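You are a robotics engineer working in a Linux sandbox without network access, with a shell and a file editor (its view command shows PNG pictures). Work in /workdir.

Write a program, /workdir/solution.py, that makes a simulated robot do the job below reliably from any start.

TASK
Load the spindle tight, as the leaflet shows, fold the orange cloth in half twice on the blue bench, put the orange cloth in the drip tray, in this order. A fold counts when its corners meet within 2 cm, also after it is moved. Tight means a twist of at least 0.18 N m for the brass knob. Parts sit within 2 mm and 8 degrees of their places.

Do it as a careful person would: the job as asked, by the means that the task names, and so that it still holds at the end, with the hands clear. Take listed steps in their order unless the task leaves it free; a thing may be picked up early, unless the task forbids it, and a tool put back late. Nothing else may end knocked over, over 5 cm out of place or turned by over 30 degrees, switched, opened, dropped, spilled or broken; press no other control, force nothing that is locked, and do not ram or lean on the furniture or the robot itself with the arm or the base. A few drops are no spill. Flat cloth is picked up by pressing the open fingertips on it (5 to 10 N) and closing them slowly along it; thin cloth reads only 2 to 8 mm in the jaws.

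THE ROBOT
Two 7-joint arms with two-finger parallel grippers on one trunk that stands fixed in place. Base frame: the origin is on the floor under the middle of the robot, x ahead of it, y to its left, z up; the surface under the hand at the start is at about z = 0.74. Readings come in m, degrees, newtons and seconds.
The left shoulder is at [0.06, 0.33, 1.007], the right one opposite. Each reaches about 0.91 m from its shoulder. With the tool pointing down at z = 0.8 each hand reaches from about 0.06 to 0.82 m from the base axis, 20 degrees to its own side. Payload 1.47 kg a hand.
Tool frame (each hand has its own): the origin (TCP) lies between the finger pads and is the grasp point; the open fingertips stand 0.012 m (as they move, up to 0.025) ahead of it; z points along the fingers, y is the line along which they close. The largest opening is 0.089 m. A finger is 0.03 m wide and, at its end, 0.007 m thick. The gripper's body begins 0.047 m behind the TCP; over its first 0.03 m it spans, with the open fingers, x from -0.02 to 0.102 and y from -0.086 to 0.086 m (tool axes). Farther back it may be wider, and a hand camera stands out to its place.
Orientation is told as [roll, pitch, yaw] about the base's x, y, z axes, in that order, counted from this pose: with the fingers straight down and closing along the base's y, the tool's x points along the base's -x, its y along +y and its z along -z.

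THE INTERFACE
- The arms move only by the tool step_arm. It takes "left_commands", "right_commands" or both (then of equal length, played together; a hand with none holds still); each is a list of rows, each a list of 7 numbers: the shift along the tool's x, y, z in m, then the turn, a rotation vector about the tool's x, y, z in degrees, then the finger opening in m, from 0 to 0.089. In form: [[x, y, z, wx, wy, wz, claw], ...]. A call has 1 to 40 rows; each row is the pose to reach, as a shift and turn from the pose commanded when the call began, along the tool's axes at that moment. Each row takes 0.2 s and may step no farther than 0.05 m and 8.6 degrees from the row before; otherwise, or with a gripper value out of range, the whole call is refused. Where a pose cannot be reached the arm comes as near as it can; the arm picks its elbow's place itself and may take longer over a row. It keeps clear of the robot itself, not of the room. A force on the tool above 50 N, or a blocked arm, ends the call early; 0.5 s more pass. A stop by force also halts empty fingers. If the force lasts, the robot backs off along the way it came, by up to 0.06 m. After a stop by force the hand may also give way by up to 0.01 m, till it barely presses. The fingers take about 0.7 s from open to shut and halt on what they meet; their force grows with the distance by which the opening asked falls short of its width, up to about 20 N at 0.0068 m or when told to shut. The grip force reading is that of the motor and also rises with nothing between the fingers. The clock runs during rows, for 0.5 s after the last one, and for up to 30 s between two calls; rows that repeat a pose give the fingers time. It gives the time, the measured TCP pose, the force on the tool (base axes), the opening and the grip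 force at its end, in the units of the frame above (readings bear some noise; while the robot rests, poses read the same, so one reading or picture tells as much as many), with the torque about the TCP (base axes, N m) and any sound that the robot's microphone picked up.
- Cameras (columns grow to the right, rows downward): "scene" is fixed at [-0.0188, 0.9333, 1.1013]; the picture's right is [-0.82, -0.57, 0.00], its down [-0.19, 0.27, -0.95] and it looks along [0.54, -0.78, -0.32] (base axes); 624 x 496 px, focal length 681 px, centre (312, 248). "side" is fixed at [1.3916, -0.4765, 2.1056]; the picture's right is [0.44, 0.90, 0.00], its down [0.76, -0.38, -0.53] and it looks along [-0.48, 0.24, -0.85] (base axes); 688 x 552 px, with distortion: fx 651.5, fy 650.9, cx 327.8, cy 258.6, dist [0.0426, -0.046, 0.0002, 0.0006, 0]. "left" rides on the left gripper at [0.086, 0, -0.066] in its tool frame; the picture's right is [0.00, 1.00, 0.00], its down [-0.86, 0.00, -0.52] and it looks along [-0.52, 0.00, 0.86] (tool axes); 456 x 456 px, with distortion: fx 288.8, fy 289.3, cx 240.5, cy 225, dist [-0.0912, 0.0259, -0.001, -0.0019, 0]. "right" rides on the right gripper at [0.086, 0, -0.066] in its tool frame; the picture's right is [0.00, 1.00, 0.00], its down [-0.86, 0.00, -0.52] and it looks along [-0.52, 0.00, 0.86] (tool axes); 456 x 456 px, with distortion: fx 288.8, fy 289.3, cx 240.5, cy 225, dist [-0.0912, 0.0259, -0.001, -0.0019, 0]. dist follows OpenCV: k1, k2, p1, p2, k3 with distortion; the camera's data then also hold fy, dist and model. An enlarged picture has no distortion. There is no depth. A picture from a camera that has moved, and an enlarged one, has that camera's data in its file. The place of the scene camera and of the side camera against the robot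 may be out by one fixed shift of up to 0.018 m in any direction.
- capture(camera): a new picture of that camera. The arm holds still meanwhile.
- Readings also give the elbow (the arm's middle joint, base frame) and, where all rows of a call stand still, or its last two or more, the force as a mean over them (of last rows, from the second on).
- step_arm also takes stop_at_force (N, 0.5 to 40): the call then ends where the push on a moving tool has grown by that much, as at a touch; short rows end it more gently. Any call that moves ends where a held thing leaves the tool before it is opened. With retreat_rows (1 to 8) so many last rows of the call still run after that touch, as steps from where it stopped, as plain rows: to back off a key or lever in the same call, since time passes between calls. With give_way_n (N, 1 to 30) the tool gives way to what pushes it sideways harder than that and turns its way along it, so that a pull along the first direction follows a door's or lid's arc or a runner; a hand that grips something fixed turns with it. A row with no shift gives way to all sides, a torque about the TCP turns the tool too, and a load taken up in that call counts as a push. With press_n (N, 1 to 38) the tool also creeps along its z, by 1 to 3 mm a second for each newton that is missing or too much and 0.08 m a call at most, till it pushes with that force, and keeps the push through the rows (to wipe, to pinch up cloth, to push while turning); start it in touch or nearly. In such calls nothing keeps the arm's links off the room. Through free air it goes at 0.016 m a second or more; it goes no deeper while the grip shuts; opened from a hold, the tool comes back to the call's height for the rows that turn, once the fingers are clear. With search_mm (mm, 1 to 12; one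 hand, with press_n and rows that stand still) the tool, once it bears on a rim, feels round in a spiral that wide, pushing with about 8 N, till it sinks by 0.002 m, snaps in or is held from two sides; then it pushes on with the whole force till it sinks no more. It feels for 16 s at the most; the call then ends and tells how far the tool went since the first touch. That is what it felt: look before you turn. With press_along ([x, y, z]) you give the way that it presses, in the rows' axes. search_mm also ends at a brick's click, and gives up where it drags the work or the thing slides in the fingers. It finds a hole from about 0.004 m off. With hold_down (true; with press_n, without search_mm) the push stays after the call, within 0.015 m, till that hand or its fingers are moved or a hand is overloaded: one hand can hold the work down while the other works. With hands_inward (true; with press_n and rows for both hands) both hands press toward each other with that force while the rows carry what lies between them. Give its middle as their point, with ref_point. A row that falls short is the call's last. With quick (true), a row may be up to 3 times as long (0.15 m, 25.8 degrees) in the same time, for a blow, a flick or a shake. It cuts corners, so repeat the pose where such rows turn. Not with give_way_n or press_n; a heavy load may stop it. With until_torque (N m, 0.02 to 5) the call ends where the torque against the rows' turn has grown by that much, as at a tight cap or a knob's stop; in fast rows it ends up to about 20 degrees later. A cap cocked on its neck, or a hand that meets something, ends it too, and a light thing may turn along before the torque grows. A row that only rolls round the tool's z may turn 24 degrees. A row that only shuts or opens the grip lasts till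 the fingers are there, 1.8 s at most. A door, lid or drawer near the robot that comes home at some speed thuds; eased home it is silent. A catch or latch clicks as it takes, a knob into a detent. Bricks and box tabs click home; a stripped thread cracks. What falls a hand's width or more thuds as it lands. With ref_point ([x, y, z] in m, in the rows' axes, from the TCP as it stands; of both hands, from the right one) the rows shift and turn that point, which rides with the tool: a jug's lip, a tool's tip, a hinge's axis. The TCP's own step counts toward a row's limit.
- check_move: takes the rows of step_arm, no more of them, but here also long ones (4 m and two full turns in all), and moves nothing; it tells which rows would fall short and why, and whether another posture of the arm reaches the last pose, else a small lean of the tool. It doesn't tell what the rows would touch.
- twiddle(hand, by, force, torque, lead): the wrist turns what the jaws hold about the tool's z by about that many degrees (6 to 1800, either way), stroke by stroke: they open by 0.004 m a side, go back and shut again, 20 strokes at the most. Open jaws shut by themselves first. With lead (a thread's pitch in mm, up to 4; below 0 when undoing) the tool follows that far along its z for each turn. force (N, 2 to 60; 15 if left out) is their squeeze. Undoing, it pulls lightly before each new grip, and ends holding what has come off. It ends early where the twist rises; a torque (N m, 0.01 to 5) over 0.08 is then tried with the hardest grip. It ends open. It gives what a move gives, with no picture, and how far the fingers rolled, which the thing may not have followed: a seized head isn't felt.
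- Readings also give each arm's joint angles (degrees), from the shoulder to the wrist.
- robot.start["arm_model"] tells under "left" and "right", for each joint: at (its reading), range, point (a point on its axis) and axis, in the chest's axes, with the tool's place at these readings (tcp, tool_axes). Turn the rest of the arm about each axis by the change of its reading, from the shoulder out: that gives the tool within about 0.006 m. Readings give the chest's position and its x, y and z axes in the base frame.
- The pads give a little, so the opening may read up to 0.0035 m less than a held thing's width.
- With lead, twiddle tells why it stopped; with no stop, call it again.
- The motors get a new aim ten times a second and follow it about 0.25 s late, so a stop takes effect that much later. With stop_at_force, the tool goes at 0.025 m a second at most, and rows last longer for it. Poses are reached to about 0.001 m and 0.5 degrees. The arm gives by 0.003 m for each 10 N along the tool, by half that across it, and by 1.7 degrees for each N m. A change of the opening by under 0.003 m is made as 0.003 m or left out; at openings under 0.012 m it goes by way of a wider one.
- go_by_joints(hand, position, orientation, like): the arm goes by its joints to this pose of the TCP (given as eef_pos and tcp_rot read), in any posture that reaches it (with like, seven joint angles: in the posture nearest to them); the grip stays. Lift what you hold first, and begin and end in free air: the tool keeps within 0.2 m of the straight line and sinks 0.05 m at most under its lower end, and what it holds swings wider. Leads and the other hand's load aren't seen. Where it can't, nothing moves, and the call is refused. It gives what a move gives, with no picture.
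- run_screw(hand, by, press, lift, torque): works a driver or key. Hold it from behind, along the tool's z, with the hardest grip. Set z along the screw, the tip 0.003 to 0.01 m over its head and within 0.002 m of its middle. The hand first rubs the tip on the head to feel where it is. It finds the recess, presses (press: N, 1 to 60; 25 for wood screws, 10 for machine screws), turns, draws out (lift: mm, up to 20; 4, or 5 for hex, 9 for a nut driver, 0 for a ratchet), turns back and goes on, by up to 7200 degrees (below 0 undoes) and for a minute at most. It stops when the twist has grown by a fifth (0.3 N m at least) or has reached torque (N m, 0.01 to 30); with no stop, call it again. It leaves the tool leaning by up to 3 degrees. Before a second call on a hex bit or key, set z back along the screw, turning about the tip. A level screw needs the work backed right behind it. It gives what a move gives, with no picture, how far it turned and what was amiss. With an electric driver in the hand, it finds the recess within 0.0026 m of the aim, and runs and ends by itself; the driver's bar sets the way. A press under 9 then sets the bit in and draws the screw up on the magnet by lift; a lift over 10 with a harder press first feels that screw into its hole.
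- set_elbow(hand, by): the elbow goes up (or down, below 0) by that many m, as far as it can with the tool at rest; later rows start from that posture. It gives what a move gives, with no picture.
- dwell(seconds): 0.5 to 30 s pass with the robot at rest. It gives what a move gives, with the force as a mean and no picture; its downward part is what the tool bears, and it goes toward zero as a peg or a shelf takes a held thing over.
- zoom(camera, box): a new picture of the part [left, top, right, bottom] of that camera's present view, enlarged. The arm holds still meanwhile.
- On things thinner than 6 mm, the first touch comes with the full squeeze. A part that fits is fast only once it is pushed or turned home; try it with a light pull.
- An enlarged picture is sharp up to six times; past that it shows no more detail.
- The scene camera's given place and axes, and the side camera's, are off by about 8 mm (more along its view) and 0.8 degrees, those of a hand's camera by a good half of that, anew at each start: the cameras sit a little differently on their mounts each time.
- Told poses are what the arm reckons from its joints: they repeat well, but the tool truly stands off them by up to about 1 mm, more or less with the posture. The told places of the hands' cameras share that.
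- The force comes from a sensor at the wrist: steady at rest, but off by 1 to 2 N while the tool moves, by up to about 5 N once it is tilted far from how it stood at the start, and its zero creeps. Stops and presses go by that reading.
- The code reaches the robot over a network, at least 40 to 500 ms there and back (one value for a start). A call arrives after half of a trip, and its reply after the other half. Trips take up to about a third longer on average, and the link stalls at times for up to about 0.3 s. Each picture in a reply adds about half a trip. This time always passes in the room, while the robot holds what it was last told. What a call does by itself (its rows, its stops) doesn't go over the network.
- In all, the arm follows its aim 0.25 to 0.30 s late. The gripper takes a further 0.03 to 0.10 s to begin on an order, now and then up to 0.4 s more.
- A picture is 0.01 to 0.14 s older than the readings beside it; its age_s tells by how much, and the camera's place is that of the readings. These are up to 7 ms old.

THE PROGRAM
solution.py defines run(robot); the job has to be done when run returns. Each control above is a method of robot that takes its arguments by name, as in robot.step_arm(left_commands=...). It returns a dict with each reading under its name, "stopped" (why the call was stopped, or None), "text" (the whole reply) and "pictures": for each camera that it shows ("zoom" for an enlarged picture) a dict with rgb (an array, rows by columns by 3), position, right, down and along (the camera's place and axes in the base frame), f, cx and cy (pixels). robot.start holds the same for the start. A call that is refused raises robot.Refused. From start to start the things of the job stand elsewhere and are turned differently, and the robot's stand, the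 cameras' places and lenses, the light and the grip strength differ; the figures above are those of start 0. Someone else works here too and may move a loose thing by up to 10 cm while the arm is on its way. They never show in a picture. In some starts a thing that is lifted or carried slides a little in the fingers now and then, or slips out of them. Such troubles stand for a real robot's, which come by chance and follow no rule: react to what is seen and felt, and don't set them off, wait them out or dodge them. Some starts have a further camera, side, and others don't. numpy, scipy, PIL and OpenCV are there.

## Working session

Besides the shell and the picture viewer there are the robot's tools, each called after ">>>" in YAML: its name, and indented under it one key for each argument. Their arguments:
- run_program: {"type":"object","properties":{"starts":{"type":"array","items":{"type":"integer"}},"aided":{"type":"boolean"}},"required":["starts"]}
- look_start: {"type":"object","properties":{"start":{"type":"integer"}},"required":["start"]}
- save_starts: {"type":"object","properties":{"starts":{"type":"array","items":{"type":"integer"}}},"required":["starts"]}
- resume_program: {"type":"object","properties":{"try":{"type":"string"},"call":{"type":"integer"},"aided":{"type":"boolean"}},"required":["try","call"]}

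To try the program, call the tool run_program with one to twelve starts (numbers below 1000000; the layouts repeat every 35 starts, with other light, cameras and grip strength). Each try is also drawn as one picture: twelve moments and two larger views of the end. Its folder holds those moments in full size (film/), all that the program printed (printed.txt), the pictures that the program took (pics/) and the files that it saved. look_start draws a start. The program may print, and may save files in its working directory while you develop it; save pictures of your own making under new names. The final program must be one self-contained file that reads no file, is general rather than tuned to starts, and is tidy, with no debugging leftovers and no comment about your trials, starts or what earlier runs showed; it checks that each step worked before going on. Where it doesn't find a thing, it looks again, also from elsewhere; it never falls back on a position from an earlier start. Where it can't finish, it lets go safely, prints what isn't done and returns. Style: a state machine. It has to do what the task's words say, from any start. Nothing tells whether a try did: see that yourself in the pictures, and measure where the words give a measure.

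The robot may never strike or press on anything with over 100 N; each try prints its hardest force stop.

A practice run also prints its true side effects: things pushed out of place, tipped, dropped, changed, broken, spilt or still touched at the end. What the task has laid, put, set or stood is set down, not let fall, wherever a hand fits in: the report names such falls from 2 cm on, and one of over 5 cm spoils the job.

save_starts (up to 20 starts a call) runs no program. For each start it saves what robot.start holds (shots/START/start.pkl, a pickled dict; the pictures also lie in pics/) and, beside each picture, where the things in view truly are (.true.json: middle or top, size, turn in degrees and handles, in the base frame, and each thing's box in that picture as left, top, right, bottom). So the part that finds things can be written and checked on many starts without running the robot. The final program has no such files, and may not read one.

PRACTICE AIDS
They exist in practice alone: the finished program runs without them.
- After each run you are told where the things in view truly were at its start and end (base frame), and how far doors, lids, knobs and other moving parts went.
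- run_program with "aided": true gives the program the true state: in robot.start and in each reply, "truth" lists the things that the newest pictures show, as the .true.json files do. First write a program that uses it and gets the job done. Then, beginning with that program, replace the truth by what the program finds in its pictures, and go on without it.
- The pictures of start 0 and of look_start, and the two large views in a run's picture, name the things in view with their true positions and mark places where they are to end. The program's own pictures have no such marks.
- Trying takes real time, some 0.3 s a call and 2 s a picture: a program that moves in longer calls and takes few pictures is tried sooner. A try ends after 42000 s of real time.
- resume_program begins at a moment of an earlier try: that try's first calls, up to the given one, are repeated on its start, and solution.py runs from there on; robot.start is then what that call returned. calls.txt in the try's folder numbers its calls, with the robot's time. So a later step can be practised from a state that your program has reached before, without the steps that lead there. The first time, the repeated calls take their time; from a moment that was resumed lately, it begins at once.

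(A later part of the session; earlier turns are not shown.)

```bash
cd /workdir && ./ls1 110 | head -80; ./lh 110 | head -60; grep -n "TINTS\|bench_tints\|gains" src/*.py
```

```text
1001: lift_off: slip;  held err [-0.9, 0.2, 0.2] 180;lift_off: slip;  held err [-1.4, -0.1, 0.7] 180;lift_off: slip;lift_off: slip;OK;
1019: lift_off: slip;fold_once: an edge of the cloth is hidden or rucked;fold_once: an edge of the cloth is hidden or rucked;fold_once: an edge of the cloth is hidden or rucked;fold_once: an edge of the cloth is hidden or rucked;fold_once: an edge of the cloth is hidden or rucked;fold_once: an edge of the cloth is hidden or rucked;fold_once: an edge of the cloth is hidden or rucked;OK;
1036: OK;
1037: OK;
1044: calibrate: the medium stator moved;thread: slip;lift_off: slip;OK;
1072: OK;
1085: OK;
1089: OK;
1091: lift_off: slip;fetch: the spacer moved;  held err [-0.5, -0.1, 2.2] 180;lift_off: slip;OK;
1095: OK;
1101: OK;
474: OK;
1001: (301x295 288) (300x294 288) 024|028 (150x299 8) 044|056 (150x153 12) 052 (151x150 7)  far 8
1019: (297x291 288) (296x292 288) (264x290 288) (295x291 288) (295x292 288) (274x292 288) (299x293 288) (228x267 288) (263x264 288) (291x278 288) (268x291 288) (292x291 288) (269x291 288) (298x293 288) 028|024 (148x296 5) 049|053 (129x149 13) 049 (150x150 11)  far 12
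1036: (300x294 288) (300x294 288) 025|025 (150x299 6) 035|053 (150x152 12) 053 (149x149 9)  far 12
1037: (299x293 289) 029|023 (150x299 6) 043|064 (150x153 7) 052 (149x148 6)  far 8
1044: (300x293 289) 024|024 (150x298 7) 04|053 (150x152 11) 055 (149x147 8)  far 8
1072: (299x293 289) 024|029 (150x299 7) 04|053 (151x152 8) 059 (145x144 7)  far 10
1085: (299x294 288) 024|024 (150x299 6) 032|065 (151x153 14) 056 (149x148 7)  far 11
1089: (297x292 288) (299x293 288) 023|023 (149x298 7) 052|057 (149x152 11) 047 (146x147 9)  far 9
1091: (299x294 288) 026|026 (150x298 7) 035|058 (151x152 11) 051 (149x149 7)  far 9
1095: (298x295 291) (299x295 291) 024|027 (150x300 7) 043|059 (151x152 9) 051 (148x147 6)  far 7
1101: (298x295 289) 029|029 (151x299 5) 035|055 (151x154 11) 064 (151x150 6)  far 9
474: (298x293 289) 026|026 (150x298 7) 035|051 (151x152 10) 048 (151x150 7)  far 9
src/b_view.py:7:TINTS = np.float32([[-1, 0, 1], [-1, 1, 0], [1 / 3] * 3])      # blueness, greenness, lightness of log RGB
src/b_view.py:8:BENCH_TINTS = np.float32([0.32, 0.18, 0.0])                     # in neutral light
src/b_view.py:45:    def bench_tints(self):
src/b_view.py:47:        tints = self.shade[self.shade[..., 0] < np.log(255)] @ TINTS.T
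src/b_view.py:54:        return np.moveaxis(self.shade @ TINTS.T - np.maximum(self.bench_tints, 0.55 * BENCH_TINTS), -1, 0)
src/b_view.py:89:        self.fix, self.gains = {hand: np.zeros(6) for hand in (LEFT, RIGHT)}, {}
src/b_view.py:91:            blue, green, _ = BENCH_TINTS - View(arms.robot.start['pictures'][hand], fix).bench_tints
src/b_view.py:92:            self.gains[hand] = np.exp(np.array([0.0, green, blue]) - min(0.0, green, blue))
src/b_view.py:96:        return View(dict(picture, rgb=np.minimum(picture['rgb'] * self.gains[hand], 255)), self.fix[hand])
```

```bash
cd /workdir && cat src/b_view.py; cat fin; wc -l src/*.py
```

```text
# ---------------------------------------------------------------------------------------------
# Pictures
# ---------------------------------------------------------------------------------------------

TINTS = np.float32([[-1, 0, 1], [-1, 1, 0], [1 / 3] * 3])      # blueness, greenness, lightness of log RGB
BENCH_TINTS = np.float32([0.32, 0.18, 0.0])                     # in neutral light


class View:
    """A picture with its camera; `fix` is the mount's error (shift, turn) in the camera's axes."""

    def __init__(self, picture, fix):
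        self.picture = picture
        told = np.array([picture['right'], picture['down'], picture['along']], float).T
        self.centre = picture['position'] + told @ fix[:3]
        self.axes = told @ Rotation.from_rotvec(fix[3:]).as_matrix()
        self.focal = np.array([picture['f'], picture.get('fy', picture['f'])])
        self.middle = np.array([picture['cx'], picture['cy']])
        self.bend = np.array(picture.get('dist', np.zeros(5)), float)

    def pixels(self, points):
        local = (points - self.centre) @ self.axes
        x, y = np.moveaxis(np.clip(local[..., :2] / np.maximum(local[..., 2:], 1e-6), -3, 3), -1, 0)
        k1, k2, p1, p2, k3 = self.bend
        r2 = x * x + y * y
        radial = 1 + r2 * (k1 + r2 * (k2 + r2 * k3))
        bent = np.stack([x * radial + 2 * p1 * x * y + p2 * (r2 + 2 * x * x),
                         y * radial + 2 * p2 * x * y + p1 * (r2 + 2 * y * y)], -1)
        return (bent * self.focal + self.middle).astype(np.float32)

    def sample(self, image, points, outside=0.0):
        """The image's values at a two-dimensional array of points."""
        return cv2.remap(image, self.pixels(points), None, cv2.INTER_LINEAR, borderValue=outside)

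    def sight_line(self, point):
        return point + np.linspace(0, 1, 100)[:, None] * (self.centre - point)

    @cached_property
    def shade(self):
        return np.log(cv2.GaussianBlur(self.picture['rgb'].astype(np.float32), (0, 0), 0.7) + 8)

    @cached_property
    def bench_tints(self):
        """The tints of the bluest large area that is neither dark nor washed out."""
        tints = self.shade[self.shade[..., 0] < np.log(255)] @ TINTS.T
        lit = tints[tints[:, 2] >= min(np.log(45), np.median(tints[:, 2]))]
        return np.median(lit[lit[:, 0] > np.percentile(lit[:, 0], 90) - 0.12], axis=0)

    @cached_property
    def tints(self):
        """The tints of every pixel, counted from the bench's."""
        return np.moveaxis(self.shade @ TINTS.T - np.maximum(self.bench_tints, 0.55 * BENCH_TINTS), -1, 0)

    @cached_property
    def bluish(self):
        """Whatever has the bench's hue, however dark."""
        blue, green, _ = self.tints
        return np.clip((blue + 0.22) / 0.12, 0, 1) * (green < 0.15 + blue / 2)

    @cached_property
    def bench(self):
        return self.bluish * (self.tints[2] > -0.7)

    @cached_property
    def cloth(self):
        blue, green, light = self.tints
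        size = int(self.focal[0] * 0.006 / (self.centre[2] - BENCH)) * 2 + 1
        orange = ((blue < -0.7) & (green < -0.42) & (light > -1.0)).astype(np.float32)
        return cv2.morphologyEx(orange, cv2.MORPH_OPEN, np.ones((size, size), np.uint8))

    @cached_property
    def brass(self):
        blue, green, _ = self.tints
        return ((blue < -0.55) & (green > -0.42)).astype(np.float32)

    @cached_property
    def clutter(self):
        """Whatever is neither bench nor cloth."""
        return 1 - np.maximum(self.bench, cv2.dilate(self.cloth, np.ones((3, 3), np.uint8)))


class Eyes:
    """The hand cameras."""

    def __init__(self, arms):
        self.arms = arms
        self.fix, self.gains = {hand: np.zeros(6) for hand in (LEFT, RIGHT)}, {}
        for hand, fix in self.fix.items():
            blue, green, _ = BENCH_TINTS - View(arms.robot.start['pictures'][hand], fix).bench_tints
            self.gains[hand] = np.exp(np.array([0.0, green, blue]) - min(0.0, green, blue))

    def view(self, hand, picture):
        """The picture, rid of its camera's colour cast."""
        return View(dict(picture, rgb=np.minimum(picture['rgb'] * self.gains[hand], 255)), self.fix[hand])

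    def look(self, hand):
        return self.view(hand, self.arms.call('capture', camera=hand)['pictures'][hand])

    def close_up(self, hand, point, size):
        """An enlarged picture of what lies within `size` of the point."""
        lens, axes = self.arms.robot.start['pictures'][hand], self.arms.axes(hand)
        sin, cos = np.sin(np.radians(CAMERA_TILT)), np.cos(np.radians(CAMERA_TILT))
        local = np.array([[0, 1, 0], [-cos, 0, -sin], [-sin, 0, cos]]) @ (
            axes.T @ (point - self.arms.point(hand)) - CAMERA_PLACE)
        middle = local[:2] / local[2] * lens['f'] + [lens['cx'], lens['cy']]
        half = min(lens['f'] * size / local[2], 220)
        middle = np.clip(middle, half, np.array(lens['rgb'].shape[1::-1]) - half)
        box = [int(round(value)) for value in (*(middle - half), *(middle + half))]
        return self.view(hand, self.arms.call('zoom', camera=hand, box=box)['pictures']['zoom'])

    def calibrate(self, hand, sightings):
        """Fits the mount's error to (view, point) sightings of one point; returns that point."""
        def misfit(guess):
            terms = [guess[:3] / 0.008, guess[3:6] / 0.008]
            for view, point in sightings:
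                fixed = View(view.picture, guess[:6])
                ray = fixed.axes @ view.axes.T @ (point - view.centre)
                seen = fixed.centre + ray * (point[2] - fixed.centre[2]) / ray[2]
                terms.append((seen[:2] - guess[6:]) / 0.0004)
            return np.concatenate(terms)

        fit = least_squares(misfit, np.r_[self.fix[hand], sightings[-1][1][:2]], x_scale=0.001)
        note('calibration misfit', np.abs(fit.fun).max())
        if np.abs(fit.fun).max() > 4:
            raise Trouble('the sightings do not agree')
        self.fix[hand] = fit.x[:6]
        return at(fit.x[6:], BENCH)
#!/bin/bash
# fin: the final solution.py, without the logging lines
cd /workdir; cat src/a_core.py src/b_view.py src/c_vision.py src/d_job.py | grep -v '^ *\(note\|tag\)(' > solution.py
python3 -m py_compile solution.py && grep -n 'note(\|tag(' solution.py; md5sum solution.py; wc -l solution.py
   344 src/a_core.py
   129 src/b_view.py
    43 src/c_aided.py
   275 src/c_vision.py
   764 src/d_job.py
    70 src/old_b_view.py
   388 src/old_d_job.py
     5 src/s_cal.py
     7 src/s_cloth.py
    18 src/s_cloth2.py
    22 src/s_cloth3.py
    11 src/s_dur.py
     4 src/s_e.py
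    31 src/s_exp.py
    46 src/s_inset.py
     5 src/s_knob.py
    30 src/s_lay.py
    18 src/s_lay2.py
    31 src/s_lie.py
    20 src/s_pinch.py
    28 src/s_pinch2.py
    32 src/s_pinch3.py
    45 src/s_pinch4.py
     6 src/s_res.py
     1 src/s_res0.py
    12 src/s_res3.py
     8 src/s_res4.py
    16 src/s_res5.py
    14 src/s_res6.py
    23 src/s_res7.py
    20 src/s_res8.py
     7 src/s_res9.py
     1 src/s_spec.py
     4 src/s_v.py
    82 src/z_dev.py
  2560 total
```

```bash
cd /workdir && cat dev/data.py; cat ls1; ls -d */ | head; cat src/c_vision.py
```

```text
import pickle,glob,json,cv2,numpy as np,sys
sys.path.insert(0,'/workdir')
def src(*names):
    g={'note':lambda *a:None}
    exec(''.join(open(f'/workdir/src/{n}.py').read() for n in names),g); return g
def logs(pat):
    for d in sorted(glob.glob('/workdir/runs/'+pat),key=lambda d:(d.split('/')[-1][:3],int(d.split('start')[1]))):
        try: L=pickle.load(open(d+'/log.pkl','rb'))
        except Exception: continue
        for e in L: e['pic']['rgb']=cv2.imdecode(e['png'],1); e['run']=d.split('/')[-1]
        yield d.split('/')[-1],L
def shots(cam):
    for n in range(40):
        st=pickle.load(open(f'/workdir/shots/{n}/start.pkl','rb'))
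        yield n,st['pictures'][cam],json.load(open(f'/workdir/shots/{n}/pics/000_{cam}.true.json'))['things']
#!/bin/bash
# ls1 RUN: troubles only
for d in /workdir/runs/$1_*; do echo "${d##*start}: $(grep 'PRINT\|REFUSED\|rror\|held err' $d/dbg.txt | grep -v 'all the layers' | sed 's/PRINT //; s/The spindle is loaded.*/OK/; s/stopped in row [0-9]* (left hand): the held thing left the tool.*/slip/; s/; the commanded.*//; s/is not where it was/moved/' | cut -c1-90 | tr '\n' ';')"; done
__pycache__/
dev/
keep/
pics/
runs/
shots/
src/
start0/


# ---------------------------------------------------------------------------------------------
# Finding round things
# ---------------------------------------------------------------------------------------------

def grid(middle, half, step, yaw=0.0):
    """A level square of points; its first index runs along the heading `yaw`."""
    ticks = np.arange(-round(half / step), round(half / step) + 1) * step
    return middle + ticks[:, None, None] * direction(yaw) + ticks[:, None] * direction(yaw + 90)


def band(inner, outer):
    """Weights that average over a ring of so many cells, and each cell's bearing from its middle."""
    ticks = np.arange(-int(outer + 1), int(outer + 1) + 1)
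    cells = np.add.outer(ticks, 1j * ticks)
    weights = np.clip(np.minimum(np.abs(cells) - inner, outer - np.abs(cells)) + 0.5, 0, 1)
    return weights / weights.sum(), np.angle(cells)


def peak(score):
    return np.unravel_index(score.argmax(), score.shape)


def footprints(view, kind, points, step):
    """How well a standing thing of this kind at each point would fill its outline, and no more."""
    solid = np.minimum(*(view.sample(view.clutter, points + UP * share * kind.height, 0.5)
                         for share in (0.4, 1.0)))
    radius, gap = kind.radius / step, 0.001 / step
    whole, rim, round_it = (cv2.filter2D(solid, -1, band(inner, outer)[0]) for inner, outer in (
        (-1, radius - gap), (radius - 4 * gap, radius - gap), (radius + 1.5 * gap, radius + 4.5 * gap)))
    return np.minimum(whole, rim) - round_it


def trace_ring(view, centre, radius, reach=0.001):
    """The points of the sharpest edge near a level circle."""
    rays = np.array([direction(angle) for angle in range(0, 360, 5)])
    offsets = np.linspace(-reach, reach, 33)
    colours = np.exp(view.sample(view.shade, centre + rays[:, None] * (radius + offsets)[:, None]))
    steep = np.linalg.norm(np.gradient(colours, axis=1), axis=2)
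    best = steep.max(1)
    weights = np.maximum(steep - 0.6 * best[:, None], 1e-9)
    edge = centre + rays * (radius + weights @ offsets / weights.sum(1))[:, None]
    return edge[best >= 0.3 * np.median(best)]


def find_rings(view, radii, centre, reach):
    """The middle of level concentric edges within `reach` of `centre`, and how clear they are."""
    step = 0.0003 + 0.005 * radii[-1]
    points = grid(centre, radii[-1] + reach + 4 * step, step)
    along, across = np.gradient(cv2.GaussianBlur(view.sample(view.shade, points), (0, 0), 1), axis=(0, 1))
    edges = ((along + 1j * across) ** 2).mean(-1)       # squared, so either polarity counts
    edges /= np.abs(edges) + 0.02 ** 2
    score = 0
    for radius in radii:
        weights, bearing = band(radius / step - 1, radius / step + 1)
        score += (cv2.filter2D(edges.real, -1, weights * np.cos(2 * bearing))
                  + cv2.filter2D(edges.imag, -1, weights * np.sin(2 * bearing))) / len(radii)
    score[np.linalg.norm(points - centre, axis=2) > reach] = 0
    centre = points[peak(score)]
    edge = [trace_ring(view, centre, radius)[:, :2] for radius in radii]
    fit = least_squares(lambda x: np.concatenate([np.hypot(*(ring - x[:2]).T) - radius * x[2]
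                                                  for ring, radius in zip(edge, radii)]),
                        [*centre[:2], 1.0], loss='soft_l1', f_scale=1e-4, x_scale=[1e-3, 1e-3, 0.1])
    return at(fit.x, centre[2]), score.max()


def find_standing(view, kind, guess, reach=0.012):
    """The thing of this kind that stands on one of its ends near `guess`, or None."""
    def is_brass(centre):
        return view.sample(view.brass, grid(centre, 0.008, 0.0005)).mean() > 0.2

    top = at(guess, BENCH + kind.height)
    if kind is KNOB:
        neck, score = find_rings(view, (SPACER.rings[0], KNOB_NECK_RADIUS), top, reach + 0.005)
        if score > SPACER.clarity:
            return Thing(kind, neck, -UP) if is_brass(neck) else None
    centre, score = find_rings(view, kind.rings, top, reach)
    if score > kind.clarity and (kind in (DISC, KNOB) or not is_brass(centre)):
        return Thing(kind, centre)
    return None


def silhouette(view, thing, points, step):
    """The cells of the grid `points` that a lying thing hides."""
    kind, turn = thing.kind, np.linspace(0, 2 * np.pi, 32)[:, None]
    side = unit(np.cross(UP, thing.axis))
    rim = np.cos(turn) * side + np.sin(turn) * np.cross(thing.axis, side)
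    neck = KNOB_NECK_HEIGHT if kind is KNOB else 0.0
    mask = np.zeros(points.shape[:2], np.uint8)
    for radius, ends in ((kind.radius, (neck, kind.height)), (KNOB_NECK_RADIUS, (0.0, neck))):
        rays = np.vstack([thing.centre + thing.axis * (end - kind.height / 2) + radius * rim
                          for end in ends]) - view.centre
        cast = view.centre + rays * (points[0, 0, 2] - view.centre[2]) / rays[:, 2:]
        cells = np.round((cast - points[0, 0])[:, 1::-1] / step * 16).astype(np.int32)
        cv2.fillConvexPoly(mask, cv2.convexHull(cells), 1, shift=4)
    return mask


def find_lying(view, kinds, guess, reach=0.012, axis=None):
    """The thing of one of these kinds that lies near `guess`, roughly along `axis` if given, or None."""
    step, fits = 0.0004, []
    for kind in kinds:
        if axis is None:
            ways = product(range(0, 360 if kind is KNOB else 180, 5), {0.0, KNOB_SLOPE * (kind is KNOB)})
        else:
            ways = product(heading(axis) + np.arange(-15, 16, 5), [KNOB_SLOPE * (axis[2] > 0)])
        middle, half = at(guess, BENCH + kind.radius), 1.7 * kind.radius + 0.004
        points = grid(middle, half, step)
        solid = view.sample(view.clutter if kind in STATORS else np.minimum(view.clutter, 1 - view.bluish),
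                            grid(middle, half + reach, step), 0.5)
        for yaw, slope in ways:
            way = unit(direction(yaw) + UP * slope)
            mask = silhouette(view, Thing(kind, guess, way), points, step)
            inner = mask - cv2.erode(mask, None, iterations=4)
            outer = cv2.dilate(mask, None, iterations=4) - mask
            weights = (mask / mask.sum() + inner / inner.sum()) / 2 - outer / outer.sum()
            score = cv2.matchTemplate(solid, weights.astype(np.float32), cv2.TM_CCORR)
            shift = (np.array(peak(score)) - (len(score) - 1) / 2) * step
            fits.append((score.max(), Thing(kind, guess + at(shift, 0), way)))
    score, thing = max(fits, key=lambda fit: fit[0])
    return thing if score > (0.6 if axis is None else 0.5) else None


def identify(view, guess):
    """The thing that a close-up shows near `guess`, or None."""
    points, fits = grid(guess, 0.055, 0.0006), []
    for kind in KINDS:
        score = footprints(view, kind, points, 0.0006)
        score[np.linalg.norm(points - guess, axis=2) > 0.012] = 0
        fits.append((score.max(), kind, points[peak(score)]))
    for score, kind, place in sorted(fits, key=lambda fit: -fit[0]):
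        thing = find_standing(view, kind, place, 0.005) if score > 0.35 else None
        if thing:
            return thing
    return find_lying(view, set(STACK), guess)


def way_from_cloth(view, thing):
    """The level way out from cloth that lies beside a thing or over it, or None."""
    reach = thing.kind.radius + 0.018
    points = grid(thing.centre, reach, 0.002)
    offsets = (thing.centre - points)[view.sample(view.cloth, points) > 0.5]
    offsets = offsets[np.linalg.norm(offsets, axis=1) < reach]
    return direction(heading(offsets.mean(0))) if len(offsets) > 10 else None


def find_spots(view, middle, half):
    """The places within `half` of `middle` where something round seems to be, the clearest first."""
    points, spots = grid(middle, half, 0.002), []
    scores = np.array([footprints(view, kind, points, 0.002) for kind in KINDS])
    while scores.max() > 0.48:
        which, *cell = peak(scores)
        spots.append(points[tuple(cell)])
        for score, kind in zip(scores, KINDS):
            score[np.linalg.norm(points - spots[-1], axis=2) < KINDS[which].radius + 0.8 * kind.radius] = 0
    return spots


# ---------------------------------------------------------------------------------------------
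# Finding the leaflet, the cloth and the tray
# ---------------------------------------------------------------------------------------------

class Leaflet(NamedTuple):
    """The middle of the leaflet's front edge on the bench, and the level way that it leans."""
    place: np.ndarray
    yaw: float

    def distance(self, points):
        side, depth, height = np.array([direction(self.yaw + 90), direction(self.yaw), UP]) @ (
            points - self.place).T
        lean = np.radians(LEAFLET_LEAN)
        return np.max([height * np.sin(lean) - depth * np.cos(lean), depth - LEAFLET_DEPTH,
                       np.abs(side) - LEAFLET_WIDTH / 2, height - LEAFLET_HEIGHT], axis=0).min()


def best_turned(score_of, middle, half, step, yaws):
    """The score, place and yaw of the highest peak of `score_of` over turned grids."""
    fits = []
    for yaw in yaws:
        points = grid(middle, half, step, yaw)
        score = score_of(points)
        fits.append((score.max(), points[peak(score)], yaw))
    return max(fits, key=lambda fit: fit[0])


def find_leaflet(view, middle):
    """Looks for a long straight edge with the bench before it and white paper behind it."""
    paper, step = view.clutter * (view.tints[2] > -0.1), 0.003

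    def score_of(points):
        edge = np.roll(view.sample(paper, points), -1, 0) * np.roll(view.sample(view.bench, points), 1, 0)
        return cv2.blur(edge, (round(LEAFLET_WIDTH / step), 1), borderType=cv2.BORDER_CONSTANT)

    score, place, yaw = best_turned(score_of, middle, 0.36, step, np.arange(-40.0, 41.0))
    return Leaflet(place, yaw) if score > 0.35 else None


def find_tray(view, middle):
    """Looks for a square of the tray's size with bench all round it; returns its middle and yaw."""
    step = 0.003
    inner, gap, outer = (2 * round((TRAY_SIDE + more) / step / 2) + 1 for more in (-0.004, 0.008, 0.04))

    def score_of(points):
        bench = view.sample(view.bench, points)
        round_it = (cv2.boxFilter(bench, -1, (outer, outer), normalize=False)
                    - cv2.boxFilter(bench, -1, (gap, gap), normalize=False)) / (outer ** 2 - gap ** 2)
        return cv2.blur(view.sample(1 - view.bench, points), (inner, inner)) ** 3 * round_it

    score, place, yaw = best_turned(score_of, at(middle, BENCH + TRAY_HEIGHT), 0.33, step,
                                    np.arange(-45.0, 45.0, 1.5))
    return (at(place, BENCH), yaw) if score > 0.65 else None


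class Cloth(NamedTuple):
    """The rectangle that the cloth covers; `yaw` is the heading of its length, roughly ahead."""
    middle: np.ndarray
    yaw: float
    length: float
    width: float

    @property
    def ahead(self):
        return direction(self.yaw)

    @property
    def left(self):
        return direction(self.yaw + 90)

    def measures(self, length, width, slack=0.03):
        """Whether it covers these shares of its side."""
        excess = np.array([self.length - length * CLOTH_SIDE, self.width - width * CLOTH_SIDE])
        return -0.02 < excess.min() and excess.max() < slack


def find_cloth(view, middle, thickness=0.002):
    """The cloth within sight, or None."""
    step = 0.0015
    points = grid(at(middle, BENCH + thickness), 0.42, step)
    mask = (view.sample(view.cloth, points) > 0.5).astype(np.uint8)
    outlines = cv2.findContours(mask, cv2.RETR_EXTERNAL, cv2.CHAIN_APPROX_NONE)[0]
    outline = max(outlines, key=cv2.contourArea, default=None)
    if outline is None or cv2.contourArea(outline) * step ** 2 < 0.004:
        return None
    edge = points[outline[:, 0, 1], outline[:, 0, 0]]
    yaw = (45 - cv2.minAreaRect(outline)[2]) % 90 - 45
    axes = np.array([direction(yaw), direction(yaw + 90), UP])
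    low, high = np.percentile(edge @ axes.T, [8, 92], axis=0)
    return Cloth(at((low + high) / 2 @ axes, BENCH), yaw, *(high - low + step)[:2])


def cloth_across(view, point, yaw):
    """The middle and the length of the cloth along the line through a point."""
    step = 0.001
    points = grid(at(point, BENCH + 0.002), 0.18, step, yaw)[:, 170:191]
    cover = view.sample(view.cloth, points)
    return at(np.tensordot(cover, points) / max(cover.sum(), 1.0), BENCH), cover.mean(1).sum() * step


def is_bare(view, ends, width):
    """Whether there is nothing on the bench in a strip; `width` is a vector across it."""
    points = np.linspace(*ends, 80) + np.linspace(0, 1, 5)[:, None, None] * width
    return (view.sample(view.bench, points) < 0.5).sum() < 3


def cloth_has_moved(before, now, margin, arch):
    """Whether the cloth's edges differ by over `margin` between two views; it may stand `arch` high."""
    step = 0.003
    points = grid(at(now.centre, BENCH + 0.002), 0.21, step)
    block = np.ones((2 * round(margin / step) + 1,) * 2, np.uint8)
    changed = sum((cv2.erode(before.sample(was, points), block)
                   * now.sample(has, points) * now.sample(has, points + UP * arch)).sum()
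                  for was, has in ((before.bench, now.cloth), (before.cloth, now.bench)))
    note('changed cm2', changed * step ** 2 * 1e4) if changed > 10 else None
    return changed * step ** 2 > 0.001
```

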